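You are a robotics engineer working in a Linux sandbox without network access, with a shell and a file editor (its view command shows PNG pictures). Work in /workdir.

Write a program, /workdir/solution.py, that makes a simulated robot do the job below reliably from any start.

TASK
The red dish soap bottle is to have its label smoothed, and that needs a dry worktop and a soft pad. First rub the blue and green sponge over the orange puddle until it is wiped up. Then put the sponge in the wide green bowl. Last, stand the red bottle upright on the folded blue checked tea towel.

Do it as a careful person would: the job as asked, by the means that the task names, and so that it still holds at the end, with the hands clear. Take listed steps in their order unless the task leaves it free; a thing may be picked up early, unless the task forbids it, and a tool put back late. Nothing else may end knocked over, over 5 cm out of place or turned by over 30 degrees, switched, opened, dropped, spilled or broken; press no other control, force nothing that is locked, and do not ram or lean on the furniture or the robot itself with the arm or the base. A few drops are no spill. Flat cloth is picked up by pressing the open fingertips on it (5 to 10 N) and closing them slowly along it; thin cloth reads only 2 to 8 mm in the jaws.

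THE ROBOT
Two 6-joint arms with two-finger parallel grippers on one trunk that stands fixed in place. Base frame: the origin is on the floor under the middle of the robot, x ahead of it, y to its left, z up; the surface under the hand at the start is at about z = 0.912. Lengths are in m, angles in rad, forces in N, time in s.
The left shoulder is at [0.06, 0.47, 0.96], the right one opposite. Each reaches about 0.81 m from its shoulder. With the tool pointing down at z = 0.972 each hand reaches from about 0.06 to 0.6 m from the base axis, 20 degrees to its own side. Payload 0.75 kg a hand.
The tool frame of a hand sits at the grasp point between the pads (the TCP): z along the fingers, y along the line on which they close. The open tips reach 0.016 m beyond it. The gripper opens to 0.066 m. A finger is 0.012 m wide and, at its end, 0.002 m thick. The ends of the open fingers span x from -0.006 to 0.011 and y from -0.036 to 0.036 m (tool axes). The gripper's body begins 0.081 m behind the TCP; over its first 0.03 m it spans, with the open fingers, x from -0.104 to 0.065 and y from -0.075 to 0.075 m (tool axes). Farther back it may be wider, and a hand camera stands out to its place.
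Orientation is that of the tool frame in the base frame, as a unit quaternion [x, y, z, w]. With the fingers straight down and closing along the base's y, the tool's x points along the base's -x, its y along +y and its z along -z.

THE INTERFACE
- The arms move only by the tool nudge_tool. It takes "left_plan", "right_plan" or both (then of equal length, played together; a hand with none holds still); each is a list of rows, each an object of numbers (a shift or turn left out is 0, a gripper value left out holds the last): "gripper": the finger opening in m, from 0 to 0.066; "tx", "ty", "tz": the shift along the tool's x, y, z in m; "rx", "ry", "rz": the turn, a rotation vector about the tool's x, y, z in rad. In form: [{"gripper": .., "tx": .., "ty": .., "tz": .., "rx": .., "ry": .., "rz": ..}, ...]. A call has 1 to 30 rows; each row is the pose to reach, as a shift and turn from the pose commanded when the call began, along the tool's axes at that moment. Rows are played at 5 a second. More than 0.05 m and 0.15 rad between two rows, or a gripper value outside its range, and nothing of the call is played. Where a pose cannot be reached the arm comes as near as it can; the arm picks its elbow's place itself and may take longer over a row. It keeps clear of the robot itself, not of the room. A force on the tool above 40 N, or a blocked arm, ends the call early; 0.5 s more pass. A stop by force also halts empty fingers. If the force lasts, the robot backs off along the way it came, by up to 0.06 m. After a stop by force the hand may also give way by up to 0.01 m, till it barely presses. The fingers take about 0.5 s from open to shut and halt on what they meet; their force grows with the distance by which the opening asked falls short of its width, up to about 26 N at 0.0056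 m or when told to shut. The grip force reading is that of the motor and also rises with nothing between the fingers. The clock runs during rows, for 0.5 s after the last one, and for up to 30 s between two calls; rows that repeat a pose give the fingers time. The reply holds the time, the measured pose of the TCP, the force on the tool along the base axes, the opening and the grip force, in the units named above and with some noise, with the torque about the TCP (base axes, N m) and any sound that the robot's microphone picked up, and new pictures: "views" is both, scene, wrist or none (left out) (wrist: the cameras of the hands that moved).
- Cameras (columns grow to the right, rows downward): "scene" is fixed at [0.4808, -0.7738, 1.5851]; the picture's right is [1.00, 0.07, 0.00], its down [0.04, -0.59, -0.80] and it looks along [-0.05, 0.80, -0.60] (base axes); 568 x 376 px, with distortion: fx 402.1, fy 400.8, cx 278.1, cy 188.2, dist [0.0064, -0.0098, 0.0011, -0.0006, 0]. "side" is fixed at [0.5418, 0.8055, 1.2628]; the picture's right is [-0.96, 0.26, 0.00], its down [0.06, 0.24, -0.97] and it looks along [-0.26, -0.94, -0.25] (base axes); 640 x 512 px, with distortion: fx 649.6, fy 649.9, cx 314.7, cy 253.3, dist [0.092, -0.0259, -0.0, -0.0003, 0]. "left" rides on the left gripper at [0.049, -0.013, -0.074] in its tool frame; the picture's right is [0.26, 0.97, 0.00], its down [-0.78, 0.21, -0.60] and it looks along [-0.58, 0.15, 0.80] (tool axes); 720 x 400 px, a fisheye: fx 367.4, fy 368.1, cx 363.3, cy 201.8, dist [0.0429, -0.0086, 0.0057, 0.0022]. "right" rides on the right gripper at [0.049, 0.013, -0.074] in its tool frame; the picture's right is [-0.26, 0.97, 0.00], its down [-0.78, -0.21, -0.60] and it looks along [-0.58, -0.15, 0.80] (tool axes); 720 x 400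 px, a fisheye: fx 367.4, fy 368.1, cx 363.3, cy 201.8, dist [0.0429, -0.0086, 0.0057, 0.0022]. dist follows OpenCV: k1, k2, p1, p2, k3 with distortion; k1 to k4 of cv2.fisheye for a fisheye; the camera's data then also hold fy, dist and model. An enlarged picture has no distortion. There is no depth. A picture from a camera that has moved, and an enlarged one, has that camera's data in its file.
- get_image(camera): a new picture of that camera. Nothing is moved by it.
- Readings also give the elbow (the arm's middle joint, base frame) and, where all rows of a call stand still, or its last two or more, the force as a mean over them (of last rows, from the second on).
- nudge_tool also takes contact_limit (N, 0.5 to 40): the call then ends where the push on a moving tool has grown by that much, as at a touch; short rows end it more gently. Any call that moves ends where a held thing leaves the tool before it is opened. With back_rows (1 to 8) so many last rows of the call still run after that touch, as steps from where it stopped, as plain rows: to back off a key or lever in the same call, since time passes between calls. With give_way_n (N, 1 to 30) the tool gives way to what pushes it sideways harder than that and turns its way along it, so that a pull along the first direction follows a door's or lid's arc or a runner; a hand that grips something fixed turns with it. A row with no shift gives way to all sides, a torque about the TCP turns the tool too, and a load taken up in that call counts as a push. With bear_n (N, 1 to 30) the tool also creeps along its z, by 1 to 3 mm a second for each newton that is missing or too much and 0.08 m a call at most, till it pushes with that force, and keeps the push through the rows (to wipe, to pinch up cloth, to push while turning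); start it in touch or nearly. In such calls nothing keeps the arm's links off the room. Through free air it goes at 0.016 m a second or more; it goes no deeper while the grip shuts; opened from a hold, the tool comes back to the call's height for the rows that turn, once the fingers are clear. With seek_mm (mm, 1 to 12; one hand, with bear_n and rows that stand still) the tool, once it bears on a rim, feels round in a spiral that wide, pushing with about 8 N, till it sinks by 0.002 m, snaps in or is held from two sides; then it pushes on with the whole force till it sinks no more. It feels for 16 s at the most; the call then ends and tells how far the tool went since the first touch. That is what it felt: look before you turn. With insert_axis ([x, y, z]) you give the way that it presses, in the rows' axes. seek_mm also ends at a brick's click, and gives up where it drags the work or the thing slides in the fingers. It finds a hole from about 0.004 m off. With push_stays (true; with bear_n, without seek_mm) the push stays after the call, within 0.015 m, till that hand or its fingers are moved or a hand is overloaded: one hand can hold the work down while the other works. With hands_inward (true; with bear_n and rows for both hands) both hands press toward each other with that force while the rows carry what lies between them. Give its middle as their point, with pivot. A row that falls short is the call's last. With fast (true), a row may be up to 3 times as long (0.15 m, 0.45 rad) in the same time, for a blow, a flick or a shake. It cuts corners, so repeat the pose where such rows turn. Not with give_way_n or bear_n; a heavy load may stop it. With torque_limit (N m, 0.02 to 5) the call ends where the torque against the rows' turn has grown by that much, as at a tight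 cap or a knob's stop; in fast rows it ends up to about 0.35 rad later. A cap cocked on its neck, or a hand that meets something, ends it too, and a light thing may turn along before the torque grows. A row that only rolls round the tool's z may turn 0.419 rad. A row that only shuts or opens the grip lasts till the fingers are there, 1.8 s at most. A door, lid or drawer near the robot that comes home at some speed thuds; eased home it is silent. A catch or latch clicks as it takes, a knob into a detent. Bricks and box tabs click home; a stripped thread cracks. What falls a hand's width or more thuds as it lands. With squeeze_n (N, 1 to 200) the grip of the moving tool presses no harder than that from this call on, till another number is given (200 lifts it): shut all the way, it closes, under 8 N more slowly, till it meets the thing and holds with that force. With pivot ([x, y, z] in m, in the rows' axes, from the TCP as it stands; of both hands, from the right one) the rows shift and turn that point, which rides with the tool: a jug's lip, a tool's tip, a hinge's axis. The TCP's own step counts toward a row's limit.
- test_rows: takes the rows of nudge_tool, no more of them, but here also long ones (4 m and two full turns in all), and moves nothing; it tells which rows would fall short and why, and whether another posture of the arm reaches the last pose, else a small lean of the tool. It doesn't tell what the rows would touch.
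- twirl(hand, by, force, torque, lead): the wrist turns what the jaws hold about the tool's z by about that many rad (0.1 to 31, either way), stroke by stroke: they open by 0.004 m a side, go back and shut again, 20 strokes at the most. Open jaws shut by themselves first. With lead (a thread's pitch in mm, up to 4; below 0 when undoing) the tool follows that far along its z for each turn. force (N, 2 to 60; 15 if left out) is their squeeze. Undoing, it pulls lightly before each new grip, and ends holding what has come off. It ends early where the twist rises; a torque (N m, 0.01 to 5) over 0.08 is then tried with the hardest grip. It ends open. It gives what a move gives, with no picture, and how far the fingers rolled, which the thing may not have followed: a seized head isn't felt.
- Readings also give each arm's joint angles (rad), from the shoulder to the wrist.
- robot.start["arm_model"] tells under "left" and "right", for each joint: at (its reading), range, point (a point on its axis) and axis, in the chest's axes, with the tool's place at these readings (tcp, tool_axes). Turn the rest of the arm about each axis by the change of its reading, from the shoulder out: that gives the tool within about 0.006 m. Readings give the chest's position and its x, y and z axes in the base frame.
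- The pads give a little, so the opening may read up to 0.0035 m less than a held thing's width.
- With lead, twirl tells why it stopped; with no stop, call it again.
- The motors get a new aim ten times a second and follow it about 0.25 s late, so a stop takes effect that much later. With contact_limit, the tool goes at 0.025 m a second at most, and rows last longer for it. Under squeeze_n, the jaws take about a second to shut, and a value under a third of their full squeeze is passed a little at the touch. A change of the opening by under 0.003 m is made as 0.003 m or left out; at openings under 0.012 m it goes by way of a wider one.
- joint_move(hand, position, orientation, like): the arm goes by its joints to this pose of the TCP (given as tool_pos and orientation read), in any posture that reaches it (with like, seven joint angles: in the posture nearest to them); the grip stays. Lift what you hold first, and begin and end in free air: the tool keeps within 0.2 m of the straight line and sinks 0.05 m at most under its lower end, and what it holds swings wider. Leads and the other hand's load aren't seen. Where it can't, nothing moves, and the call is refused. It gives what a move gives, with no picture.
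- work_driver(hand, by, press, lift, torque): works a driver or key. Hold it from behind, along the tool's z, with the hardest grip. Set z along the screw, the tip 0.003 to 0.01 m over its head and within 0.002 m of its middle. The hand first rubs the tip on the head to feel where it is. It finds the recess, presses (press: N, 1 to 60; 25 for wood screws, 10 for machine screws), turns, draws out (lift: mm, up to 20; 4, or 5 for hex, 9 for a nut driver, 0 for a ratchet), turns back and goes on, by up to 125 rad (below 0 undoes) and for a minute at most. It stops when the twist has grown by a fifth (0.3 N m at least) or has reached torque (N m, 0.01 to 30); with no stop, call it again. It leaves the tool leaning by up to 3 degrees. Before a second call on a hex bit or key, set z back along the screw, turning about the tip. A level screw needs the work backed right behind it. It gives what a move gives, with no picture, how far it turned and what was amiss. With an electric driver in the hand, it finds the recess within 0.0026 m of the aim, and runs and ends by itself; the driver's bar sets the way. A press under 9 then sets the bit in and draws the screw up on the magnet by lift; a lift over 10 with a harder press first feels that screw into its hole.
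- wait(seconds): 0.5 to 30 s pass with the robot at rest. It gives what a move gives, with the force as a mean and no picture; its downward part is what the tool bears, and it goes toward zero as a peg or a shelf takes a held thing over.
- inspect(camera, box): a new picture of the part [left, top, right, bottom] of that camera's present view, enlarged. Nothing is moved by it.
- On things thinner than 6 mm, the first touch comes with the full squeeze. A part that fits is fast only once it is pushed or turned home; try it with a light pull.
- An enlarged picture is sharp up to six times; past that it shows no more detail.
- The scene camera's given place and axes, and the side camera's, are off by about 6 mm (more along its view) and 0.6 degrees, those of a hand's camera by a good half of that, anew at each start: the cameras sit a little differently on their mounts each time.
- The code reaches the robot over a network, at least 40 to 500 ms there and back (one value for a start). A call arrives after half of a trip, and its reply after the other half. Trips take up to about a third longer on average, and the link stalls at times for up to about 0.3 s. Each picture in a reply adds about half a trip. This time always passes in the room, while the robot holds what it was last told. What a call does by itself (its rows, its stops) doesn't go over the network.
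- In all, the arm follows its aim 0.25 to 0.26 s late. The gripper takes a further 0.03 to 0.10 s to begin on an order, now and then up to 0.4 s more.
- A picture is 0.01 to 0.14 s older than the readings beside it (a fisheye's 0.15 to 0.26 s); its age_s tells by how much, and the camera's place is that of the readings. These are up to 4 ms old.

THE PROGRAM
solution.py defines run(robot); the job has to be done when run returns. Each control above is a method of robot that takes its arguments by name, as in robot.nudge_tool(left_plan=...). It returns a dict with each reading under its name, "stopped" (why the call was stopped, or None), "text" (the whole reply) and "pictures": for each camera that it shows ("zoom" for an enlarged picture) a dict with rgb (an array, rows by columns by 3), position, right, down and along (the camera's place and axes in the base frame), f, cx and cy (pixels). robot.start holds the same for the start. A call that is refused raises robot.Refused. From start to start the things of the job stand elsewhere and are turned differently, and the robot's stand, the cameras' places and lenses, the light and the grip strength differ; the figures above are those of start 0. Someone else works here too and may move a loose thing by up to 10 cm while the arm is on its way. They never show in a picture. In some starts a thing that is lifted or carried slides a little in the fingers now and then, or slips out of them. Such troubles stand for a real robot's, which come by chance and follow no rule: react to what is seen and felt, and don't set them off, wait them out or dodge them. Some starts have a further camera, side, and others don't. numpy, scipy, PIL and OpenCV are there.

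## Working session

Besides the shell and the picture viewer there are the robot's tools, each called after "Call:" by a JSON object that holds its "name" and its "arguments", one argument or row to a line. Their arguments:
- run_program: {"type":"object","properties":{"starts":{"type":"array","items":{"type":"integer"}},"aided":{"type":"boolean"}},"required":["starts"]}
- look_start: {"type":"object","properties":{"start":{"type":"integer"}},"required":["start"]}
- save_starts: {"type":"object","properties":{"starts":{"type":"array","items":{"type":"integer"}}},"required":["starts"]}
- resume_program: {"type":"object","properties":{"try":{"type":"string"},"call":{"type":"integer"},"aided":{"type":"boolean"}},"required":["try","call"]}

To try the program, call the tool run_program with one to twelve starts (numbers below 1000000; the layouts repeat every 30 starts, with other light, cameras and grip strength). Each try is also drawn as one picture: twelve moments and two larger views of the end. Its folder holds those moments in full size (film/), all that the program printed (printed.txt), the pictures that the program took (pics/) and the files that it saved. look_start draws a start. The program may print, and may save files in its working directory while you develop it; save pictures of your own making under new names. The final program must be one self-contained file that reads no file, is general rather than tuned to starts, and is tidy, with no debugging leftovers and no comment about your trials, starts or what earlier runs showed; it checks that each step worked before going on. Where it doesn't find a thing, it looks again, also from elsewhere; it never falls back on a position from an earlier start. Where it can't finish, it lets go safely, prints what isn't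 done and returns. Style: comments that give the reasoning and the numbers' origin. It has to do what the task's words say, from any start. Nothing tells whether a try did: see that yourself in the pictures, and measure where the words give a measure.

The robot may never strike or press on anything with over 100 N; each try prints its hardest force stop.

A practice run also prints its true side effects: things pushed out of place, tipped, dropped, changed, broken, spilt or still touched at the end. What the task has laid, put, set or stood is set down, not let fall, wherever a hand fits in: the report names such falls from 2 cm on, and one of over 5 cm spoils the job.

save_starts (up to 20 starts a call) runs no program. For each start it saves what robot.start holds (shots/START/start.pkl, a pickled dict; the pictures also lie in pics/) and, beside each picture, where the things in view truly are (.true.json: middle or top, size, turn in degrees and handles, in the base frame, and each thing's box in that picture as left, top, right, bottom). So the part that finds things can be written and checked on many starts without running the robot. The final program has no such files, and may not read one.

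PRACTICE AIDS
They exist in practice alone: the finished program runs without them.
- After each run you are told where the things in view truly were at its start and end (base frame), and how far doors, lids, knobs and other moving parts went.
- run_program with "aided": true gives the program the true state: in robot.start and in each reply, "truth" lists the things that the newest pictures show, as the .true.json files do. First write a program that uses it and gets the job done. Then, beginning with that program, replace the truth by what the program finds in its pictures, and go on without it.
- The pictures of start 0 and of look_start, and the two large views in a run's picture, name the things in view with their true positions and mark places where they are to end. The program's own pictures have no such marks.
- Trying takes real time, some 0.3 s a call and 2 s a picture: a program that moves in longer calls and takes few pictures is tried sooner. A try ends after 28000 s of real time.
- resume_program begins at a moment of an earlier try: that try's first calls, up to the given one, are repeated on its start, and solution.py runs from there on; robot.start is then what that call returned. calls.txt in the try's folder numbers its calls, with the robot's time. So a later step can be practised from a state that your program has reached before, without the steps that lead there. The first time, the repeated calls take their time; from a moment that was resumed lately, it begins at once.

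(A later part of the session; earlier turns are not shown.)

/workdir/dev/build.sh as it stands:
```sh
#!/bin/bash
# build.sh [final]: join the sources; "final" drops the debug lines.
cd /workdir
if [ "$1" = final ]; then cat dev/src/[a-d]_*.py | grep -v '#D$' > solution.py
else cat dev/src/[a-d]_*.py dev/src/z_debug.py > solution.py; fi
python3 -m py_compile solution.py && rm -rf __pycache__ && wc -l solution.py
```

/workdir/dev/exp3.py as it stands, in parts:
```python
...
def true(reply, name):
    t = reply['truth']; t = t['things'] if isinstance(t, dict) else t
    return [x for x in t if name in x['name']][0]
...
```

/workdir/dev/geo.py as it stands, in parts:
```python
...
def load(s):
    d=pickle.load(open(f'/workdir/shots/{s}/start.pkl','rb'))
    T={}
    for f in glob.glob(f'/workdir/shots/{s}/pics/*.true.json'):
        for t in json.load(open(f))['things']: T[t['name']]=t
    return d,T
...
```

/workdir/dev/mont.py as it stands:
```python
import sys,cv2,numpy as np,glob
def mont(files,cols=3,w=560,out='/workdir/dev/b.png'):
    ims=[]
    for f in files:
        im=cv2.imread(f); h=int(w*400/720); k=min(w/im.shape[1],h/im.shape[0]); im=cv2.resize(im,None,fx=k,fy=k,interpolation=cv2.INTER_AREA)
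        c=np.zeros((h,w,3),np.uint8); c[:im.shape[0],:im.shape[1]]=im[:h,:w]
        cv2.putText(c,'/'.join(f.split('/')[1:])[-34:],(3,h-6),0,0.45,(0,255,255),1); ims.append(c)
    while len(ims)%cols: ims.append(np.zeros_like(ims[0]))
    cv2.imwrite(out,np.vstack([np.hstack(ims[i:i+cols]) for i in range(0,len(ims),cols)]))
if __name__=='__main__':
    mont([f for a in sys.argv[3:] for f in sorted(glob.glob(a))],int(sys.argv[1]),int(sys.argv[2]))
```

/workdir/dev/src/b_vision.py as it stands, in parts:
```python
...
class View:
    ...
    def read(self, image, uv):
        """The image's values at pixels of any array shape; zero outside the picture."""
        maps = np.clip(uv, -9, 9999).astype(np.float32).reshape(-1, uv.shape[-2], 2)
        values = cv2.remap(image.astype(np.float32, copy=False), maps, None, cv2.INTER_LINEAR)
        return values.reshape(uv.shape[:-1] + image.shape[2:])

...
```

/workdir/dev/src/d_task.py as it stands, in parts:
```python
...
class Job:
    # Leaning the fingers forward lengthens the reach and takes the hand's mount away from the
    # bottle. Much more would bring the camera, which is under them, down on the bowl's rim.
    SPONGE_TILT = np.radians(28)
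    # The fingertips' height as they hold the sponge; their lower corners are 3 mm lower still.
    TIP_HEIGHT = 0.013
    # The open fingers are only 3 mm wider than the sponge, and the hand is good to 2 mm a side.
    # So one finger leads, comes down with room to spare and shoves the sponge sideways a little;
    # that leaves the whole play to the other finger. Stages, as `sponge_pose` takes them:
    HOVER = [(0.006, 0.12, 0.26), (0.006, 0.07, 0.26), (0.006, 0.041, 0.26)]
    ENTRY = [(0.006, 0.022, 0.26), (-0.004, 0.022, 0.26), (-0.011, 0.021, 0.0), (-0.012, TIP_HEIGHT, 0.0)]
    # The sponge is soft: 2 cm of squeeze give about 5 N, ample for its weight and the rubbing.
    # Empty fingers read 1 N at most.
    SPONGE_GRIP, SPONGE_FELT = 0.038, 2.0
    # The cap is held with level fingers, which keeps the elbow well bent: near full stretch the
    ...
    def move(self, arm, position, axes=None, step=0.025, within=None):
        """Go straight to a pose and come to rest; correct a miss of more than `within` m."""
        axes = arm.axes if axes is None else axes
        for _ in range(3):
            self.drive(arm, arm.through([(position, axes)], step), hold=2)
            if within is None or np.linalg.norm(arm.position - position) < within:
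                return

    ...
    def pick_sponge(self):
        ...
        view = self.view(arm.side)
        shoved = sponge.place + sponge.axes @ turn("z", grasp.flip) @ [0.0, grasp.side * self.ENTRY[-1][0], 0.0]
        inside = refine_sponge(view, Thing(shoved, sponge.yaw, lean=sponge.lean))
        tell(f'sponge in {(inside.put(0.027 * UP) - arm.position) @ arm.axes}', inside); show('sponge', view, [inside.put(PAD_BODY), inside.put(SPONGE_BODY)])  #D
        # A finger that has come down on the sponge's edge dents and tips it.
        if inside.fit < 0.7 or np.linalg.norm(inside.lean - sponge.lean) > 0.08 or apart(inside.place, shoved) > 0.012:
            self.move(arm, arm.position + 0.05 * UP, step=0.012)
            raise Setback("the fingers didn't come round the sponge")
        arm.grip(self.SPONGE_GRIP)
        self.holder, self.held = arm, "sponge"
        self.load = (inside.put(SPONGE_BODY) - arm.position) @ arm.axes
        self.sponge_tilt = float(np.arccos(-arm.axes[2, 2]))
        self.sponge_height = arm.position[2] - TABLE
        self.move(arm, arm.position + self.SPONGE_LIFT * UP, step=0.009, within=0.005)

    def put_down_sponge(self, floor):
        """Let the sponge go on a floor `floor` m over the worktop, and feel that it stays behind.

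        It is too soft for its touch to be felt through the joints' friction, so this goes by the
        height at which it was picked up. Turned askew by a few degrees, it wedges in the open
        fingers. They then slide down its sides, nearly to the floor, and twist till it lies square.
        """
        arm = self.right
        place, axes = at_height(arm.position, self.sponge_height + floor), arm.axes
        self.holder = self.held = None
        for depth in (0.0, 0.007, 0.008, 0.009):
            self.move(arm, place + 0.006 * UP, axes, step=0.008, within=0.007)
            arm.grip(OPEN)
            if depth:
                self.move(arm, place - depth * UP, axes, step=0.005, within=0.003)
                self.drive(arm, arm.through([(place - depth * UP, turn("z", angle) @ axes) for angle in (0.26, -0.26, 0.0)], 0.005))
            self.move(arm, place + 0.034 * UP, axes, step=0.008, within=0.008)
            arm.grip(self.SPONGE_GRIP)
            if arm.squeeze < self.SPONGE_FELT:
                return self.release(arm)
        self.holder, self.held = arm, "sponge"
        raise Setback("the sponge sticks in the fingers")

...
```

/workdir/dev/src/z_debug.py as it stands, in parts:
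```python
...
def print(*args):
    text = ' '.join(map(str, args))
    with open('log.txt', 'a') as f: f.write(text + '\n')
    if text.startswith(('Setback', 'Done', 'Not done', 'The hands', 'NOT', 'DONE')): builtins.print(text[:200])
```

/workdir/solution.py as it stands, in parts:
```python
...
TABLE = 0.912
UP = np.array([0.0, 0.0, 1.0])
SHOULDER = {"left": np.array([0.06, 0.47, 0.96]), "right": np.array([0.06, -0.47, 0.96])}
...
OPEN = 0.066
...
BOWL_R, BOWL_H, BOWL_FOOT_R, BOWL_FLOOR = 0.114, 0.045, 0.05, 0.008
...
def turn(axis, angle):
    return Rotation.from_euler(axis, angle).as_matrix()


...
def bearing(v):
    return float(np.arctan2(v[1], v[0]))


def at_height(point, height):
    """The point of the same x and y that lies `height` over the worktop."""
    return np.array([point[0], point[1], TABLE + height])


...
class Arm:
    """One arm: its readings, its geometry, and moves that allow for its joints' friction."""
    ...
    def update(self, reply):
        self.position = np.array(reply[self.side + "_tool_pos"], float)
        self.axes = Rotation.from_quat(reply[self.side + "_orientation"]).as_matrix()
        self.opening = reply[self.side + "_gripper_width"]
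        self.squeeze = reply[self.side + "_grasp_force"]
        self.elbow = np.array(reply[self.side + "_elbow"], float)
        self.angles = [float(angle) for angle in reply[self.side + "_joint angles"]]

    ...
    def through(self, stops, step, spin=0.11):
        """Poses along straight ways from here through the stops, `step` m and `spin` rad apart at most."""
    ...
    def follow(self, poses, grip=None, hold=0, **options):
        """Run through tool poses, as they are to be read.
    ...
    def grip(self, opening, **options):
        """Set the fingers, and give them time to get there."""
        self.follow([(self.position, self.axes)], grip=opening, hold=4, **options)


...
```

```bash
cd /workdir && ls runs/024_start46/pics | grep right | grep png | head -30 | tr '\n' ' '; for r in runs/02[234]_*; do echo -n "$(basename $r): "; grep -m1 '^sponge in' $r/log.txt | sed -E 's/ +/ /g' | cut -c10-120 | tr '\n' ' '; grep '^grasp' $r/log.txt | sed -n 2p | sed -E 's/np.float64//; s/tilt=\((0\...)[0-9]*\)/\1/' | cut -c12-70; done
```

```text
000_right.png 010_right.png 017_right.png 020_right.png 022_right.png 025_right.png 043_right.png 062_right.png 064_right.png 116_right.png 121_right.png 123_right.png 125_right.png 128_right.png 139_right.png 141_right.png 157_right.png 160_right.png 162_right.png 165_right.png 167_right.png 169_right.png 171_right.png 173_right.png 187_right.png 190_right.png 192_right.png 194_right.png 247_right.png 258_right.png 022_start1:  [0.0007 0.0002 0.0055] [ 0.3463 -0.2215 0.9193] yaw 130.9 lean [2.7 0.3] fit 1.00 (flip=0.0, side=1, 0.48, along=0.0) 0.876182630315576
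022_start13:  [ 0.0009 -0. 0.0001] [ 0.3269 -0.1927 0.9173] yaw 137.2 lean [0.2 1.5] fit 1.00 (flip=0.0, side=1, 0.48, along=0.0) 0.9990326498394885
022_start14:  [-0.0033 0.001 0.0015] [ 0.4159 -0.3505 0.9145] yaw 14.4 lean [-1.3 0.2] fit 0.98 (flip=0.0, side=1, 0.48, along=0.0) -0.05984881035029159
022_start18:  [-0.0001 0.0011 0.0021] [ 0.4345 -0.1135 0.919 ] yaw 118.8 lean [2.3 0.7] fit 0.98 (flip=0.0, side=1, 0.48, along=0.0) 0.5523809495922548
022_start2:  [-0.006 0.0002 0.0011] [ 0.3112 -0.2474 0.9135] yaw -4.2 lean [-3.4 0.5] fit 0.94 (flip=0.0, side=-1, 0.48, along=0.0) 0.24584923745885146
022_start21:  [0.001 0.0014 0.0058] [ 0.4427 -0.2444 0.9137] yaw 20.3 lean [-3.5 -1. ] fit 0.99 (flip=0.0, side=1, 0.48, along=0.0) -0.08581932956265528
022_start29:  [0.0013 0.0009 0.0055] [ 0.4261 -0.269 0.914 ] yaw 64.4 lean [-1.5 -1. ] fit 0.97 (flip=0.0, side=1, 0.48, along=0.0) -0.08060528008524556
022_start4:  [0.0003 0.0007 0.0035] [ 0.3512 -0.159 0.9213] yaw 124.4 lean [3.1 1.4] fit 0.98 (flip=0.0, side=1, 0.48, along=0.0) 0.6414301719497724
022_start5:  [-0.0005 0.0001 0.0028] [ 0.3344 -0.2497 0.9147] yaw 173.2 lean [-0.1 0.1] fit 1.00 (flip=3.141592653589793, side=-1, 0.48, along=0.0) 0.253836
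022_start7:  [ 0.0008 -0.0003 0.0045] [ 0.3653 -0.3062 0.9155] yaw 174.2 lean [ 1.4 -0.5] fit 1.00 (flip=3.141592653589793, side=-1, 0.48, along=0.0) 0.135040
022_start8:  [-0.006 0.0009 0.0046] [ 0.4165 -0.1411 0.9171] yaw 50.8 lean [0.5 0.3] fit 1.00 (flip=0.0, side=1, 0.48, along=0.0) -0.2284790426251409
022_start9:  [-0.001 0.0009 0.0007] [ 0.3062 -0.2478 0.9169] yaw 21.7 lean [ 2.1 -0.3] fit 1.00 (flip=0.0, side=1, 0.48, along=0.0) -0.047763319603854174
023_start101:  [-0.0021 -0.0003 0.0043] [ 0.3575 -0.3146 0.9144] yaw -7.5 lean [0. 1.] fit 0.99 (flip=0.0, side=-1, 0.48, along=0.0) 0.12672227339616904
023_start132:  [0.0032 0.0014 0.0053] [ 0.3425 -0.184 0.9165] yaw 17.9 lean [-3.5 -3.1] fit 0.99 (flip=0.0, side=1, 0.48, along=0.0) -0.00674680393667311
023_start163:  [-0.001 0.0006 0.0029] [ 0.3269 -0.1916 0.9172] yaw 139.6 lean [0.5 1.7] fit 0.95 (flip=0.0, side=1, 0.48, along=0.0) 1.0059433068317851
023_start194:  [-0.0043 0.001 0.0004] [ 0.4152 -0.3491 0.9148] yaw 15.2 lean [-1.2 0.1] fit 0.98 (flip=0.0, side=1, 0.48, along=0.0) -0.062394399861562956
023_start45:  [0.0046 0.0007 0.0022] [ 0.3496 -0.2756 0.916 ] yaw 50.0 lean [-0. -0.8] fit 1.00 (flip=0.0, side=1, 0.48, along=0.0) -0.18905532020121826
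023_start46:  [0.0012 0.0002 0.0056] [ 0.3431 -0.1824 0.9209] yaw 131.4 lean [-2.4 -2.9] fit 1.00 (flip=3.141592653589793, side=-1, 0.48, along=0.0) 1.000299
023_start49:  [-0.0022 0.0005 0.0045] [ 0.361 -0.1995 0.9142] yaw 52.7 lean [-0.3 0.4] fit 0.93 (flip=0.0, side=1, 0.48, along=0.0) -0.22315743036936683
023_start50:  [0.0056 0.0005 0.0056] [ 0.3773 -0.286 0.9151] yaw 41.9 lean [-1.8 -2. ] fit 0.99 (flip=0.0, side=1, 0.48, along=0.0) -0.1774003528907111
023_start55:  [0.003 0.0013 0.007 ] [ 0.3155 -0.252 0.9163] yaw 4.1 lean [-4.8 -1.2] fit 1.00 (flip=0.0, side=1, 0.48, along=0.0) 0.18382045845732103
023_start56:  [-0.0005 0.0005 0.003 ] [ 0.358 -0.3082 0.9162] yaw 113.7 lean [0.7 0.3] fit 0.93 (flip=0.0, side=1, 0.48, along=0.0) 0.77247561638691
023_start57:  [-0.0027 0.0011 0.0042] [ 0.3672 -0.3061 0.9134] yaw 98.1 lean [-1. -2.3] fit 1.00 (flip=0.0, side=1, 0.48, along=0.0) 0.46114730599516984
023_start58:  [-0.0022 0.0006 0.001 ] [ 0.3849 -0.2678 0.9138] yaw 91.9 lean [-0.6 0.8] fit 0.94 (flip=0.0, side=1, 0.48, along=0.0) 0.2130966444579085
024_start132:  [0.0044 0.0015 0.0056] [ 0.3426 -0.1833 0.9164] yaw 18.0 lean [-3.6 -3. ] fit 0.97 (flip=0.0, side=1, 0.48, along=0.0) 0.010751680409483093
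024_start163:  [-0.0019 0.0003 0.0021] [ 0.332 -0.1962 0.916 ] yaw 131.6 lean [-1.4 0.5] fit 0.96 (flip=3.141592653589793, side=-1, 0.48, along=0.0) 1.046706
024_start200:  [0.0078 0.0017 0.0079] [ 0.3745 -0.2857 0.9149] yaw 43.1 lean [-1.3 -1.6] fit 0.97 (flip=0.0, side=1, 0.48, along=0.0) -0.17301446321813918
024_start21:  [0.0011 0.0014 0.0062] [ 0.4432 -0.2445 0.9137] yaw 19.7 lean [-3.5 -0.9] fit 0.99 (flip=0.0, side=1, 0.48, along=0.0) -0.07182159659956769
024_start231:  [0.0041 0.0008 0.0082] [ 0.4437 -0.245 0.9128] yaw 17.4 lean [-3.7 -0.9] fit 0.99 (flip=0.0, side=1, 0.48, along=0.0) -0.0730843038558273
024_start262:  [0.0021 0.0013 0.0061] [ 0.4038 -0.2973 0.9148] yaw 53.8 lean [-0.4 -0.3] fit 1.00 (flip=0.0, side=1, 0.48, along=0.0) -0.12744724764730428
024_start293:  [-0.0017 0.0011 -0.0004] [ 0.2887 -0.2559 0.9164] yaw 17.0 lean [ 2.5 -0.3] fit 0.99 (flip=0.0, side=1, 0.48, along=0.0) 0.051839290536140115
024_start324:  [-0.0033 0.0013 0.0037] [ 0.3974 -0.2726 0.9172] yaw 93.2 lean [0.9 0.1] fit 1.00 (flip=0.0, side=1, 0.48, along=0.0) 0.25666191789460624
024_start355:  [0.0018 0.0014 0.005 ] [ 0.315 -0.2511 0.9161] yaw 4.9 lean [-4.6 -1.2] fit 0.97 (flip=0.0, side=1, 0.48, along=0.0) 0.19702016877839462
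024_start386:  [-0.0011 0.0006 0.0024] [ 0.3549 -0.3094 0.9165] yaw 113.1 lean [0.9 0.7] fit 0.92 (flip=0.0, side=1, 0.48, along=0.0) 0.7676094426275495
024_start46:  [-0.0023 0.0004 0.002 ] [ 0.3309 -0.1882 0.91 ] yaw 139.6 lean [-3.6 -0.4] fit 0.99 (flip=0.0, side=1, 0.48, along=0.0) 1.0720652955881564
024_start5:  [-0.0008 -0.0003 0.0031] [ 0.3343 -0.2492 0.9146] yaw 172.8 lean [0. 0.] fit 1.00 (flip=3.141592653589793, side=-1, 0.48, along=0.0) 0.265178
```

```bash
cd /workdir && python3 dev/mont.py 3 1500 runs/024_start46/pics/{025,062,064,139,141}_right.png $(ls runs/024_start231/pics/*_right.png | sed -n '8,9p') $(ls runs/024_start355/pics/*_right.png | sed -n '8,9p')
```

```text
(no output)
```

View /workdir/dev/b.png

```text
read_image /workdir/dev/b.png failed: ret.returncode=1, ret.stderr=b'convert: the picture is 4500x2499 pixels; each side may be at most 4096\n'
```

```bash
cd /workdir && python3 dev/mont.py 3 520 runs/024_start46/pics/{025,062,064,139,141}_right.png $(ls runs/024_start231/pics/*_right.png | sed -n '8,9p') $(ls runs/024_start355/pics/*_right.png | sed -n '8,9p')
```

```text
(no output)
```

View /workdir/dev/b.png

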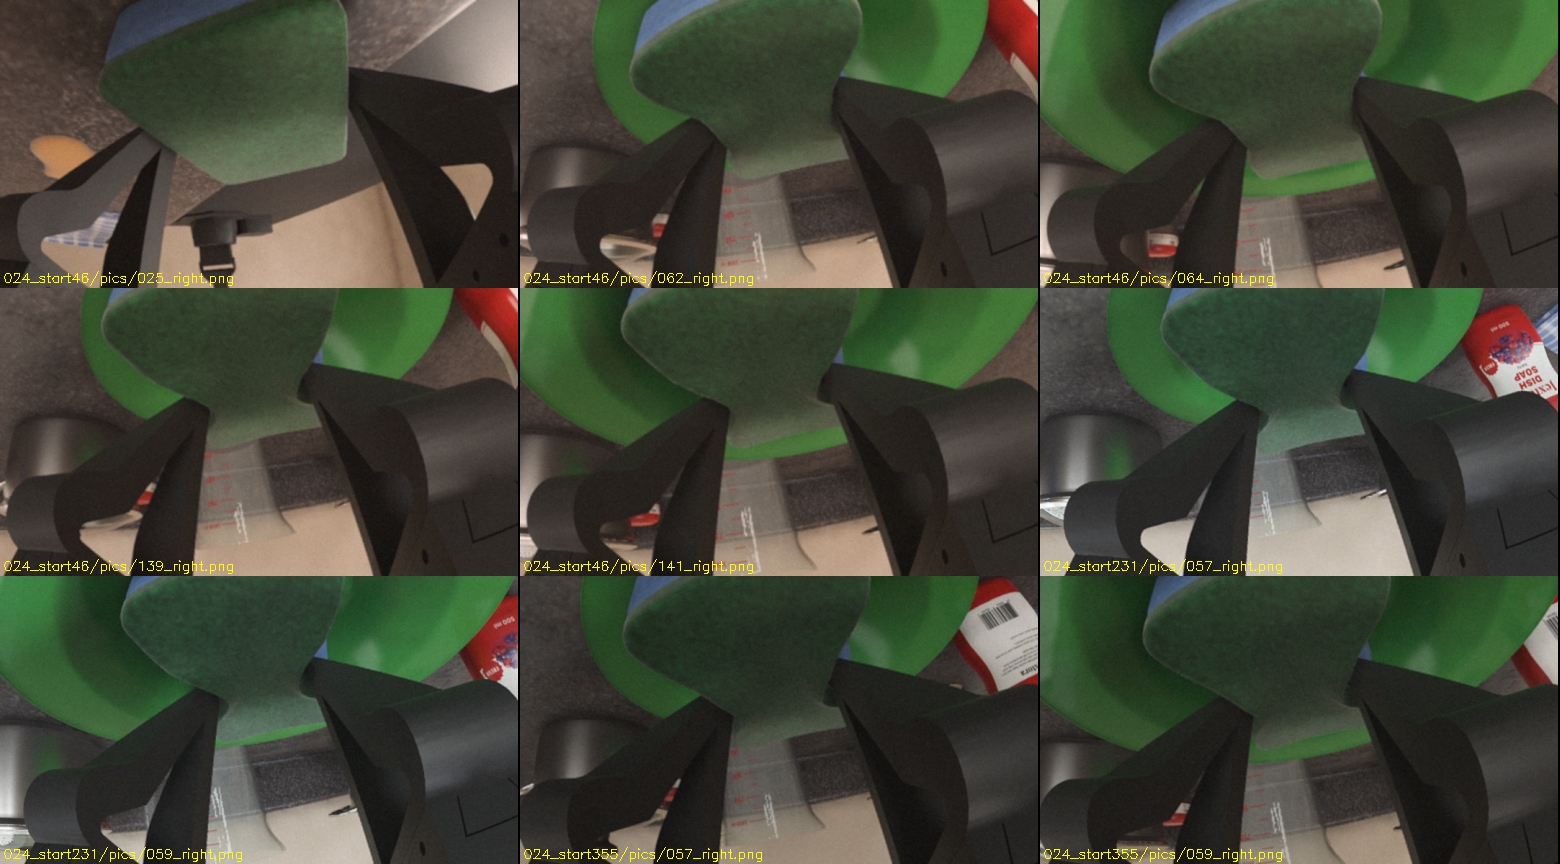

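```bash
cd /workdir && grep -n ' 8[5-9]\.[0-9] s\| 9[0-9]\.[0-9] s\| 11[0-5]\.[0-9] s' runs/024_start46/calls.txt; cat dev/wedge.py | head -50; cat > /tmp/snap.py <<'EOF'
def run(robot):
    robot.get_image(camera="right")
    robot.get_image(camera="scene")
    robot.get_image(camera="side")
    for cam in ("scene", "side"):
        p = robot.get_image(camera=cam)["pictures"][cam]
        import numpy as np
        d = np.array([0.6, -0.21, 0.96]) - np.array(p["position"])
        z = d @ np.array(p["along"])
        u, v = p["cx"] + p["f"] * (d @ np.array(p["right"])) / z, p["cy"] + p["f"] * (d @ np.array(p["down"])) / z
        r = p["f"] * 0.12 / z
        robot.inspect(camera=cam, box=[int(u - r), int(v - 0.7 * r), int(u + r), int(v + 0.7 * r)])
EOF
cp /tmp/snap.py dev/snap.py; cp dev/snap.py solution.py
```

```text
48:48 85.8 s nudge_tool
49:49 86.0 s get_image
50:50 86.6 s get_image
51:51 88.8 s nudge_tool
52:52 89.0 s get_image
53:53 90.7 s nudge_tool
54:54 92.6 s nudge_tool
55:55 94.5 s nudge_tool
56:56 97.0 s nudge_tool
57:57 98.8 s nudge_tool
63:63 110.8 s nudge_tool
64:64 112.3 s nudge_tool
65:65 114.7 s nudge_tool


def bare_arm(robot, side):
    arm = Arm.__new__(Arm); arm.robot, arm.side, arm.shoulder, arm.lag, arm.band = robot, side, SHOULDER[side], np.zeros(3), Arm.FREE
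    arm.update(robot.start); return arm
def go(arm, p, a=None, step=0.008, **o):
    return arm.follow(arm.line(p, arm.axes if a is None else a, step), hold=2, **o)
def snap(arm, name):
    r = arm.robot.get_image(camera='right')
    for t in r.get('truth') or []:
        if 'sponge' in t['name']:
            c = np.array(t['corners']); F = turn('z', bearing(arm.axes[:, 2]))
            e = c[0] - c[3] + c[1] - c[2]
            print('SNAP', name, t['centre'], 'top', t['top_z'], 'rel', ((np.array(t['centre']) - arm.position) @ F * 1000).round(), 'yaw', round(np.degrees(bearing(e @ F)), 1))
```

Call:
{"name": "resume_program", "arguments": {
  "try": "024_start46",
  "call": 55,
  "aided": true
}}

```text
start 46: the program ran to its end; ended at 97 s after 7 calls; force stops 0; side effects: block sponge is still touched; picture: runs/025_start46/film.png
truly, at the start (base frame, m): block sponge middle [0.324, -0.193, 0.928]; pasta bowl middle [0.6, -0.2, 0.934], turned -90.0 degrees; dish soap squeeze bottle middle [0.527, -0.031, 1.024], turned 84.0 degrees; tea towel middle [0.468, 0.25, 0.915], its own corners [[0.343, 0.092, 0.913], [0.348, 0.093, 0.915], [0.347, 0.1, 0.916], [0.347, 0.105, 0.918]], 26% lying open; dishwasher program dial middle [0.285, -0.395, 0.795], turned to 0.0 degrees (shut 0.0, open 240.0); tumbler middle [0.44, -0.54, 0.958], turned -90.0 degrees
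truly, at the end (base frame, m): block sponge middle [0.607, -0.211, 0.963]; pasta bowl middle [0.6, -0.2, 0.934], turned -90.0 degrees; dish soap squeeze bottle middle [0.527, -0.031, 1.024], turned 84.0 degrees; tea towel middle [0.468, 0.25, 0.915], its own corners [[0.343, 0.092, 0.913], [0.348, 0.093, 0.915], [0.347, 0.1, 0.916], [0.347, 0.105, 0.918]], 26% lying open; measuring jug middle [0.84, -0.22, 0.984], turned -60.0 degrees; saucepan lid middle [0.803, -0.416, 1.027], turned -130.0 degrees; saucepan middle [0.75, -0.48, 0.961], turned -130.0 degrees; dial middle [0.91, -0.35, 0.96], turned to 0.0 degrees (shut 0.0, open 355.0); kitchen timer middle [0.91, -0.35, 0.929], turned -90.0 degrees; colander middle [0.79, 0.08, 0.974], turned -80.0 degrees; tumbler middle [0.44, -0.54, 0.958], turned -90.0 degrees; dishwasher program dial middle [0.285, -0.395, 0.795], turned to 0.0 degrees (shut 0.0, open 240.0); vacuum flask middle [0.58, -0.64, 1.038], turned -90.0 degrees; top left unit drawer middle [0.556, 0.17, 0.776], slid to 0.0 (shut 0.0, open 0.6)
truly, parts that move: dishwasher program dial turns from 0 (shut) to 240 (open) degrees: 0 at the start, 0 to 0 on the way, 0 at the end; top left unit drawer slides from 0 (shut) to 600 (open) mm: 0 at the start, 0 to 0 on the way, 0 at the end; second left unit drawer slides from 0 (shut) to 600 (open) mm: 0 at the start, 0 to 0 on the way, 0 at the end; dial turns from 0 (shut) to 355 (open) degrees: 0 at the start, 0 to 0 on the way, 0 at the end
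```

```bash
cd /workdir && dev/build.sh; ls runs/025_start46/pics | tail -30; python3 dev/mont.py 2 720 $(ls runs/025_start46/pics/*_right.png | tail -1) $(ls runs/025_start46/pics/*zoom*.png) runs/024_start46/pics/064_right.png
```

```text
1490 solution.py
072_right.json
072_right.png
073_scene.json
073_scene.png
074_side.json
074_side.png
075_scene.json
075_scene.png
076_zoom.json
076_zoom.png
077_side.json
077_side.png
078_zoom.json
078_zoom.png
```

View /workdir/dev/b.png

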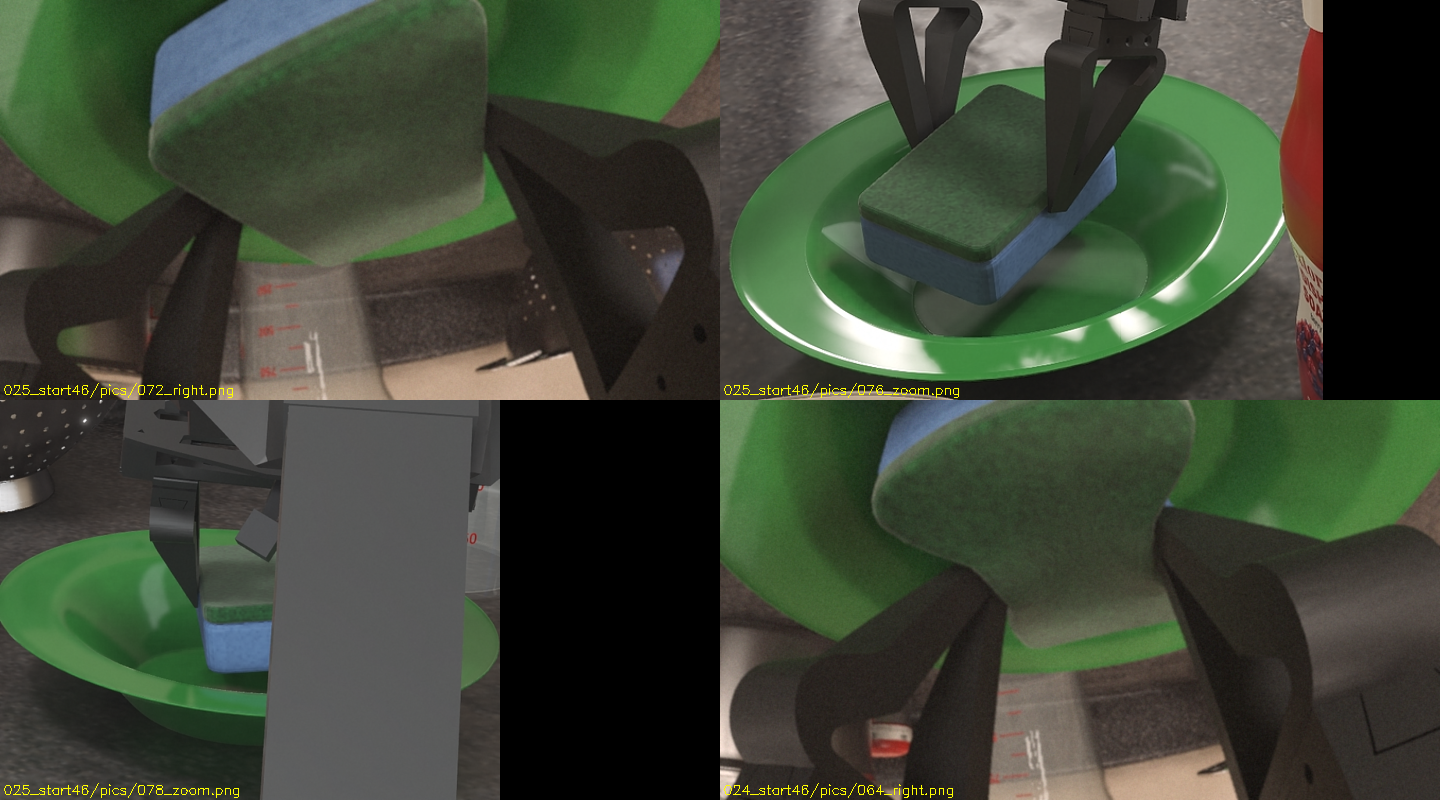

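```bash
cd /workdir && cat > dev/wedges.py <<'EOF'
import sys,re,glob
for d in sorted(sum((glob.glob(f'/workdir/runs/{p}_start*') for p in sys.argv[1:]),[])):
    T=open(d+'/log.txt').read()
    T=T[T.index('===== putting'):T.index('===== standing')] if '===== standing' in T else ''
    w=[float(x) for x in re.findall(r' r\] p .*? w (\S+) g',T)]
    opens=sum(1 for a,b in zip(w,w[1:]) if a<0.05 and b>0.06)
    if opens!=2: print(d.split('/')[-1],'opens',opens)
EOF
python3 dev/wedges.py 022 023 024; ls runs | grep -c '^02[234]'
```

```text
023_start101 opens 3
024_start46 opens 8
36
```

```bash
cd /workdir && cat > dev/wedge.py <<'EOF'


def bare_arm(robot, side):
    arm = Arm.__new__(Arm); arm.robot, arm.side, arm.shoulder, arm.lag, arm.band = robot, side, SHOULDER[side], np.zeros(3), Arm.FREE
    arm.update(robot.start); return arm
def go(arm, p, a=None, step=0.008, spin=0.11, **o):
    return arm.follow(arm.through([(p, arm.axes if a is None else a)], step, spin), hold=2, **o)
def snap(arm, name):
    r = arm.robot.get_image(camera='right')
    for t in r.get('truth') or []:
        if 'sponge' in t['name']:
            c = np.array(t['corners']); F = turn('z', bearing(arm.axes[:, 1]) - np.pi / 2)
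            e = c[0] - c[3] + c[1] - c[2]
            builtins.print('SNAP', name, t['centre'], 'top', t['top_z'], 'rel', ((np.array(t['centre']) - arm.position) @ F * 1000).round(), 'yaw', round(np.degrees(bearing(e @ F)), 1), 'g', arm.squeeze, 'z', arm.position[2])
EOF
cat > /tmp/exp.py <<'EOF'
def run(robot):
    arm = bare_arm(robot, 'right')
    snap(arm, 'start')
    P, A = at_height(arm.position, 0.0336), arm.axes
    for sign in (SIGN,):
        go(arm, P + 0.005 * UP, A); snap(arm, 'down')
        go(arm, P - 0.008 * UP, turn('z', sign * 0.35) @ A, step=0.002, spin=0.05); snap(arm, 'twisted')
        go(arm, P + 0.04 * UP, step=0.005); snap(arm, 'up')
EOF
dev/build.sh; cat dev/wedge.py >> solution.py; sed 's/SIGN/1/' /tmp/exp.py >> solution.py
```

```text
1490 solution.py
```

Call:
{"name": "resume_program", "arguments": {
  "try": "024_start46",
  "call": 55,
  "aided": true
}}

```text
start 46: the program ran to its end; ended at 104 s after 7 calls; force stops 0; side effects: block sponge is still touched; picture: runs/026_start46/film.png
truly, at the start (base frame, m): block sponge middle [0.324, -0.193, 0.928]; pasta bowl middle [0.6, -0.2, 0.934], turned -90.0 degrees; dish soap squeeze bottle middle [0.527, -0.031, 1.024], turned 84.0 degrees; tea towel middle [0.468, 0.25, 0.915], its own corners [[0.343, 0.092, 0.913], [0.348, 0.093, 0.915], [0.347, 0.1, 0.916], [0.347, 0.105, 0.918]], 26% lying open; dishwasher program dial middle [0.285, -0.395, 0.795], turned to 0.0 degrees (shut 0.0, open 240.0); tumbler middle [0.44, -0.54, 0.958], turned -90.0 degrees
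truly, at the end (base frame, m): block sponge middle [0.607, -0.211, 0.963]; pasta bowl middle [0.6, -0.2, 0.934], turned -90.0 degrees; dish soap squeeze bottle middle [0.527, -0.031, 1.024], turned 84.0 degrees; tea towel middle [0.468, 0.25, 0.915], its own corners [[0.343, 0.092, 0.913], [0.348, 0.093, 0.915], [0.347, 0.1, 0.916], [0.347, 0.105, 0.918]], 26% lying open; measuring jug middle [0.84, -0.22, 0.984], turned -60.0 degrees; saucepan lid middle [0.803, -0.416, 1.027], turned -130.0 degrees; saucepan middle [0.75, -0.48, 0.961], turned -130.0 degrees; kitchen timer middle [0.91, -0.35, 0.929], turned -90.0 degrees; colander middle [0.79, 0.08, 0.974], turned -80.0 degrees; tumbler middle [0.44, -0.54, 0.958], turned -90.0 degrees; vacuum flask middle [0.58, -0.64, 1.038], turned -90.0 degrees; top left unit drawer middle [0.556, 0.17, 0.776], slid to 0.0 (shut 0.0, open 0.6)
truly, parts that move: dishwasher program dial turns from 0 (shut) to 240 (open) degrees: 0 at the start, 0 to 0 on the way, 0 at the end; top left unit drawer slides from 0 (shut) to 600 (open) mm: 0 at the start, 0 to 0 on the way, 0 at the end; dial turns from 0 (shut) to 355 (open) degrees: 0 at the start, 0 to 0 on the way, 0 at the end
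SNAP start [0.607, -0.211, 0.962] top 0.982 rel [  5.  -2. -10.] yaw 4.4 g 0.2 z 0.9722
SNAP down [0.607, -0.212, 0.947] top 0.967 rel [  5.  -3. -11.] yaw 4.0 g 0.4 z 0.9576
SNAP twisted [0.61, -0.209, 0.941] top 0.961 rel [ 5. -3. -8.] yaw 2.8 g 0.5 z 0.9487
SNAP up [0.607, -0.211, 0.963] top 0.984 rel [ 4. -3. -9.] yaw 3.9 g 0.3 z 0.9716
```

```bash
cd /workdir && python3 - <<'EOF'
import json,glob
for f in sorted(glob.glob('shots/*/pics/000_scene.true.json'))[:4]+glob.glob('runs/026_start46/pics/*.true.json')[-2:]:
    for t in json.load(open(f)) if isinstance(json.load(open(f)),list) else json.load(open(f)).get('things',[]):
        if 'sponge' in t['name']: print(f,t)
EOF
ls runs/026_start46/pics | tail; cat runs/026_start46/log.txt
```

```text
shots/0/pics/000_scene.true.json {'name': 'block sponge', 'centre': [0.28, -0.316, 0.928], 'corners': [[0.321, -0.281, 0.941], [0.263, -0.265, 0.915], [0.239, -0.351, 0.915], [0.297, -0.367, 0.915]], 'top_z': 0.944, 'box': [158, 293, 213, 351]}
shots/1/pics/000_scene.true.json {'name': 'block sponge', 'centre': [0.333, -0.234, 0.928], 'corners': [[0.384, -0.251, 0.929], [0.329, -0.18, 0.915], [0.282, -0.217, 0.929], [0.337, -0.288, 0.941]], 'top_z': 0.944, 'box': [206, 151, 248, 181]}
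shots/10/pics/000_scene.true.json {'name': 'block sponge', 'centre': [0.377, -0.235, 0.928], 'corners': [[0.43, -0.247, 0.929], [0.368, -0.182, 0.915], [0.324, -0.224, 0.929], [0.386, -0.288, 0.941]], 'top_z': 0.944, 'box': [200, 228, 236, 271]}
shots/11/pics/000_scene.true.json {'name': 'block sponge', 'centre': [0.355, -0.325, 0.928], 'corners': [[0.402, -0.299, 0.929], [0.313, -0.292, 0.915], [0.308, -0.351, 0.929], [0.397, -0.358, 0.941]], 'top_z': 0.944, 'box': [287, 154, 327, 183]}
073_right.json
073_right.png
075_right.json
075_right.png
078_right.json
078_right.png
080_right.json
080_right.png
  [96.6 r] p [ 0.6018 -0.2117  0.9576] err [ 0.1 -0.2  7. ] rot [ 0.3 -0.5 -0.1] F [10.1, 4.6, 4.0] w 0.066 g 0.4 q [ 0.45  0.59  1.11 -0.    0.99  0.  ]  
JOINTS r 0 5 0 446.8 -775.5 918.5 0.0 11.0 8.5 0.0 10.0 55.2 -0.2 -11.1 -1.3
  [100.2 r] p [ 0.6044 -0.2098  0.9487] err [ 2.7  1.7 11.1] rot [ 0.5 -1.2 -0.2] F [-20.2, -6.5, -3.7] w 0.066 g 0.5 q [ 0.39  0.62  1.09  0.19  1.   -0.47]  
JOINTS r 0 13 0 390.8 -744.3 907.7 -2.2 0.0 -17.0 -55.8 42.4 -9.5 1.5 -10.2 -13.3
  [103.3 r] p [ 0.6023 -0.2121  0.9716] err [  0.6  -0.6 -14. ] rot [-0.4  1.2  0.3] F [3.1, 0.8, -8.1] w 0.066 g 0.3 q [ 0.39  0.61  1.02  0.19  1.11 -0.46]  
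JOINTS r 0 10 0 392.3 -782.1 818.8 0.0 -22.0 0.0 0.0 -27.6 -75.5 -3.6 22.5 2.0
```

```bash
cd /workdir && cat > /tmp/exp.py <<'EOF'
def run(robot):
    arm = bare_arm(robot, 'right')
    P, A = at_height(arm.position, 0.0336), arm.axes
    go(arm, P + 0.012 * UP, A); go(arm, P + 0.005 * UP, A); snap(arm, 'down')
    for dz, ang in STEPS:
        go(arm, P - dz * UP, turn('z', ang) @ A, step=0.002, spin=0.05); snap(arm, f'twisted {dz} {ang}')
    go(arm, P + 0.04 * UP, step=0.005); snap(arm, 'up')
EOF
dev/build.sh; cat dev/wedge.py >> solution.py; sed 's/STEPS/[(0.002, 0.2), (0.010, 0.45)]/' /tmp/exp.py >> solution.py
```

```text
1490 solution.py
```

Call:
{"name": "resume_program", "arguments": {
  "try": "024_start46",
  "call": 55,
  "aided": true
}}

```text
start 46: the program ran to its end; ended at 107 s after 9 calls; force stops 0; side effects: block sponge is still touched; picture: runs/027_start46/film.png
truly, at the start (base frame, m): block sponge middle [0.324, -0.193, 0.928]; pasta bowl middle [0.6, -0.2, 0.934], turned -90.0 degrees; dish soap squeeze bottle middle [0.527, -0.031, 1.024], turned 84.0 degrees; tea towel middle [0.468, 0.25, 0.915], its own corners [[0.343, 0.092, 0.913], [0.348, 0.093, 0.915], [0.347, 0.1, 0.916], [0.347, 0.105, 0.918]], 26% lying open; dishwasher program dial middle [0.285, -0.395, 0.795], turned to 0.0 degrees (shut 0.0, open 240.0); tumbler middle [0.44, -0.54, 0.958], turned -90.0 degrees
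truly, at the end (base frame, m): block sponge middle [0.607, -0.212, 0.968]; pasta bowl middle [0.6, -0.2, 0.934], turned -90.0 degrees; dish soap squeeze bottle middle [0.527, -0.031, 1.024], turned 84.0 degrees; tea towel middle [0.468, 0.25, 0.915], its own corners [[0.343, 0.092, 0.913], [0.348, 0.093, 0.915], [0.347, 0.1, 0.916], [0.347, 0.105, 0.918]], 26% lying open; measuring jug middle [0.84, -0.22, 0.984], turned -60.0 degrees; saucepan lid middle [0.803, -0.416, 1.027], turned -130.0 degrees; saucepan middle [0.75, -0.48, 0.961], turned -130.0 degrees; kitchen timer middle [0.91, -0.35, 0.929], turned -90.0 degrees; colander middle [0.79, 0.08, 0.974], turned -80.0 degrees; tumbler middle [0.44, -0.54, 0.958], turned -90.0 degrees; vacuum flask middle [0.58, -0.64, 1.038], turned -90.0 degrees; top left unit drawer middle [0.556, 0.17, 0.776], slid to 0.0 (shut 0.0, open 0.6)
truly, parts that move: dishwasher program dial turns from 0 (shut) to 240 (open) degrees: 0 at the start, 0 to 0 on the way, 0 at the end; top left unit drawer slides from 0 (shut) to 600 (open) mm: 0 at the start, 0 to 0 on the way, 0 at the end; dial turns from 0 (shut) to 355 (open) degrees: 0 at the start, 0 to 0 on the way, 0 at the end
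SNAP down [0.607, -0.211, 0.947] top 0.968 rel [  5.  -2. -11.] yaw 4.0 g 0.4 z 0.9579
SNAP twisted 0.002 0.2 [0.607, -0.211, 0.939] top 0.96 rel [ 4. -2. -8.] yaw 1.7 g 0.0 z 0.9473
SNAP twisted 0.01 0.45 [0.608, -0.209, 0.938] top 0.959 rel [ 3. -4. -1.] yaw -4.9 g 0.1 z 0.939
SNAP up [0.607, -0.212, 0.968] top 0.989 rel [ 2. -3. -4.] yaw -1.9 g 0.1 z 0.9716
```

```bash
cd /workdir && cat > /tmp/exp.py <<'EOF'
def run(robot):
    arm = bare_arm(robot, 'right')
    P, A = at_height(arm.position, 0.0336), arm.axes
    snap(arm, 'start')
    for w in (0.058, 0.038, 0.038, 0.02, 0.005):
        arm.grip(w); snap(arm, f'grip {w}')
        arm.grip(OPEN); snap(arm, 'open')
EOF
dev/build.sh; cat dev/wedge.py /tmp/exp.py >> solution.py
```

```text
1490 solution.py
```

Call:
{"name": "resume_program", "arguments": {
  "try": "024_start46",
  "call": 55,
  "aided": true
}}

```text
start 46: the program ran to its end; ended at 118 s after 21 calls; force stops 0; side effects: none; picture: runs/028_start46/film.png
truly, at the start (base frame, m): block sponge middle [0.324, -0.193, 0.928]; pasta bowl middle [0.6, -0.2, 0.934], turned -90.0 degrees; dish soap squeeze bottle middle [0.527, -0.031, 1.024], turned 84.0 degrees; tea towel middle [0.468, 0.25, 0.915], its own corners [[0.343, 0.092, 0.913], [0.348, 0.093, 0.915], [0.347, 0.1, 0.916], [0.347, 0.105, 0.918]], 26% lying open; dishwasher program dial middle [0.285, -0.395, 0.795], turned to 0.0 degrees (shut 0.0, open 240.0); tumbler middle [0.44, -0.54, 0.958], turned -90.0 degrees
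truly, at the end (base frame, m): block sponge middle [0.602, -0.204, 0.937]; pasta bowl middle [0.6, -0.2, 0.934], turned -90.0 degrees; dish soap squeeze bottle middle [0.527, -0.031, 1.024], turned 84.0 degrees; tea towel middle [0.468, 0.25, 0.915], its own corners [[0.343, 0.092, 0.913], [0.348, 0.093, 0.915], [0.347, 0.1, 0.916], [0.347, 0.105, 0.918]], 26% lying open; measuring jug middle [0.84, -0.22, 0.984], turned -60.0 degrees; saucepan lid middle [0.803, -0.416, 1.027], turned -130.0 degrees; saucepan middle [0.75, -0.48, 0.961], turned -130.0 degrees; dial middle [0.91, -0.35, 0.96], turned to 0.0 degrees (shut 0.0, open 355.0); kitchen timer middle [0.91, -0.35, 0.929], turned -90.0 degrees; colander middle [0.79, 0.08, 0.974], turned -80.0 degrees; tumbler middle [0.44, -0.54, 0.958], turned -90.0 degrees; vacuum flask middle [0.58, -0.64, 1.038], turned -90.0 degrees; top left unit drawer middle [0.556, 0.17, 0.776], slid to 0.0 (shut 0.0, open 0.6)
truly, parts that move: dishwasher program dial turns from 0 (shut) to 240 (open) degrees: 0 at the start, 0 to 0 on the way, 0 at the end; top left unit drawer slides from 0 (shut) to 600 (open) mm: 0 at the start, 0 to 0 on the way, 0 at the end; dial turns from 0 (shut) to 355 (open) degrees: 0 at the start, 0 to 0 on the way, 0 at the end
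SNAP start [0.607, -0.211, 0.962] top 0.982 rel [  5.  -2. -10.] yaw 4.4 g 0.2 z 0.9722
SNAP grip 0.058 [0.607, -0.211, 0.962] top 0.983 rel [  5.  -2. -11.] yaw 4.2 g 2.1 z 0.9733
SNAP open [0.605, -0.208, 0.939] top 0.959 rel [  4.   2. -35.] yaw 4.6 g 0.1 z 0.974
SNAP grip 0.038 [0.602, -0.204, 0.937] top 0.955 rel [  3.   7. -38.] yaw 0.3 g 0.1 z 0.9749
SNAP open [0.602, -0.204, 0.937] top 0.955 rel [  3.   7. -39.] yaw 0.3 g 0.1 z 0.9762
SNAP grip 0.038 [0.602, -0.204, 0.937] top 0.955 rel [  3.   7. -40.] yaw 0.3 g 0.0 z 0.9771
SNAP open [0.602, -0.204, 0.937] top 0.955 rel [  3.   7. -41.] yaw 0.3 g 0.1 z 0.9776
SNAP grip 0.02 [0.602, -0.204, 0.937] top 0.955 rel [  3.   7. -41.] yaw 0.3 g 0.0 z 0.9784
SNAP open [0.602, -0.204, 0.937] top 0.955 rel [  3.   6. -42.] yaw 0.3 g 0.1 z 0.9788
SNAP grip 0.005 [0.602, -0.204, 0.937] top 0.955 rel [  2.   8. -42.] yaw 0.5 g 0.1 z 0.9795
SNAP open [0.602, -0.204, 0.937] top 0.955 rel [  2.   7. -43.] yaw 0.4 g 0.0 z 0.9797
```

```bash
cd /workdir && python3 - <<'EOF'
p='dev/src/d_task.py'; s=open(p).read()
old=s[s.index('        """Let the sponge go on a floor'):s.index('            arm.grip(self.SPONGE_GRIP)\n            if arm.squeeze < self.SPONGE_FELT')]
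new='''        """Let the sponge go on a floor `floor` m over the worktop, and feel that it stays behind.

        It is too soft for its touch to be felt through the joints' friction, so this goes by height.
        It fills the open fingers and may wedge in them as it springs back. It is loose only while
        they open, so it gets some room to slide down then, and a little more at each new try.
        """
        arm = self.right
        place, axes = at_height(arm.position, self.sponge_height + floor), arm.axes
        self.holder = self.held = None
        for room in (0.007, 0.015, 0.02, 0.025):
            self.move(arm, place + room * UP, axes, step=0.008, within=0.004)
            arm.grip(OPEN)
            # From here the fingertips close 1.5 cm above a sponge that has stayed behind.
            self.move(arm, place + 0.034 * UP, axes, step=0.008, within=0.006)
'''
s=s.replace(old,new)
old="        self.sponge_height = arm.position[2] - TABLE\n"
new="        self.sponge_height = arm.position[2] - inside.place[2] + self.SAG\n"
assert old in s; s=s.replace(old,new)
old="    # The open fingers are only 3 mm wider"
new="""    # In line with its arm, as it works, the hand lies this much under its reading. Turned across
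    # to pick the sponge up it errs by 5 mm more or less, so heights aren't taken over from there.
    SAG = 0.003
"""+old
s=s.replace(old,new)
open(p,'w').write(s)
EOF
cat > /tmp/exp.py <<'EOF'
def run(robot):
    arm = bare_arm(robot, 'right')
    job = Job.__new__(Job); job.robot, job.right, job.sponge_height, job.holder, job.held = robot, arm, 0.0256, None, None
    g = arm.grip
    def grip(w):
        g(w); snap(arm, f'grip {w}')
    arm.grip = grip
    job.put_down_sponge(BOWL_FLOOR)
EOF
dev/build.sh; cat dev/wedge.py /tmp/exp.py >> solution.py
```

```text
1491 solution.py
```

Call:
{"name": "resume_program", "arguments": {
  "try": "024_start46",
  "call": 52,
  "aided": true
}}

```text
start 46: the program ran to its end; ended at 132 s after 31 calls; force stops 0; side effects: none; picture: runs/029_start46/film.png
truly, at the start (base frame, m): block sponge middle [0.324, -0.193, 0.928]; pasta bowl middle [0.6, -0.2, 0.934], turned -90.0 degrees; dish soap squeeze bottle middle [0.527, -0.031, 1.024], turned 84.0 degrees; tea towel middle [0.468, 0.25, 0.915], its own corners [[0.343, 0.092, 0.913], [0.348, 0.093, 0.915], [0.347, 0.1, 0.916], [0.347, 0.105, 0.918]], 26% lying open; dishwasher program dial middle [0.285, -0.395, 0.795], turned to 0.0 degrees (shut 0.0, open 240.0); tumbler middle [0.44, -0.54, 0.958], turned -90.0 degrees
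truly, at the end (base frame, m): block sponge middle [0.601, -0.213, 0.941]; pasta bowl middle [0.6, -0.2, 0.934], turned -90.0 degrees; dish soap squeeze bottle middle [0.527, -0.031, 1.024], turned 84.0 degrees; tea towel middle [0.468, 0.25, 0.915], its own corners [[0.343, 0.092, 0.913], [0.348, 0.093, 0.915], [0.347, 0.1, 0.916], [0.347, 0.105, 0.918]], 26% lying open; measuring jug middle [0.84, -0.22, 0.984], turned -60.0 degrees; saucepan lid middle [0.803, -0.416, 1.027], turned -130.0 degrees; saucepan middle [0.75, -0.48, 0.961], turned -130.0 degrees; tumbler middle [0.44, -0.54, 0.958], turned -90.0 degrees; dial middle [0.91, -0.35, 0.96], turned to 0.0 degrees (shut 0.0, open 355.0); colander middle [0.79, 0.08, 0.974], turned -80.0 degrees; vacuum flask middle [0.58, -0.64, 1.038], turned -90.0 degrees; dishwasher program dial middle [0.285, -0.395, 0.795], turned to 0.0 degrees (shut 0.0, open 240.0); flask cup middle [0.58, -0.64, 1.144], turned -90.0 degrees
truly, parts that move: dishwasher program dial turns from 0 (shut) to 240 (open) degrees: 0 at the start, 0 to 0 on the way, 0 at the end; top left unit drawer slides from 0 (shut) to 600 (open) mm: 0 at the start, 0 to 0 on the way, 0 at the end; second left unit drawer slides from 0 (shut) to 600 (open) mm: 0 at the start, 0 to 0 on the way, 0 at the end; dial turns from 0 (shut) to 355 (open) degrees: 0 at the start, 0 to 0 on the way, 0 at the end
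SNAP grip 0.066 [0.604, -0.212, 0.939] top 0.96 rel [ 4. -1. -8.] yaw 3.1 g 0.4 z 0.9474
SNAP grip 0.038 [0.602, -0.213, 0.965] top 0.988 rel [  4.  -1. -12.] yaw 3.2 g 5.7 z 0.9768
SNAP grip 0.066 [0.605, -0.213, 0.94] top 0.962 rel [  4.  -2. -20.] yaw 4.0 g 0.2 z 0.9597
SNAP grip 0.038 [0.603, -0.21, 0.957] top 0.992 rel [  0.   1. -24.] yaw 6.3 g 3.7 z 0.9813
SNAP grip 0.066 [0.603, -0.214, 0.941] top 0.964 rel [  3.  -2. -21.] yaw 4.6 g 0.1 z 0.962
SNAP grip 0.038 [0.602, -0.212, 0.954] top 0.992 rel [ -0.   0. -25.] yaw 6.3 g 3.6 z 0.9792
SNAP grip 0.066 [0.601, -0.213, 0.941] top 0.964 rel [  3.  -1. -29.] yaw 5.0 g 0.1 z 0.9698
SNAP grip 0.038 [0.601, -0.213, 0.941] top 0.964 rel [ -3.   0. -43.] yaw 4.5 g 0.1 z 0.9835
SNAP grip 0.066 [0.601, -0.213, 0.941] top 0.964 rel [ -3.  -0. -44.] yaw 4.6 g 0.1 z 0.9849
```

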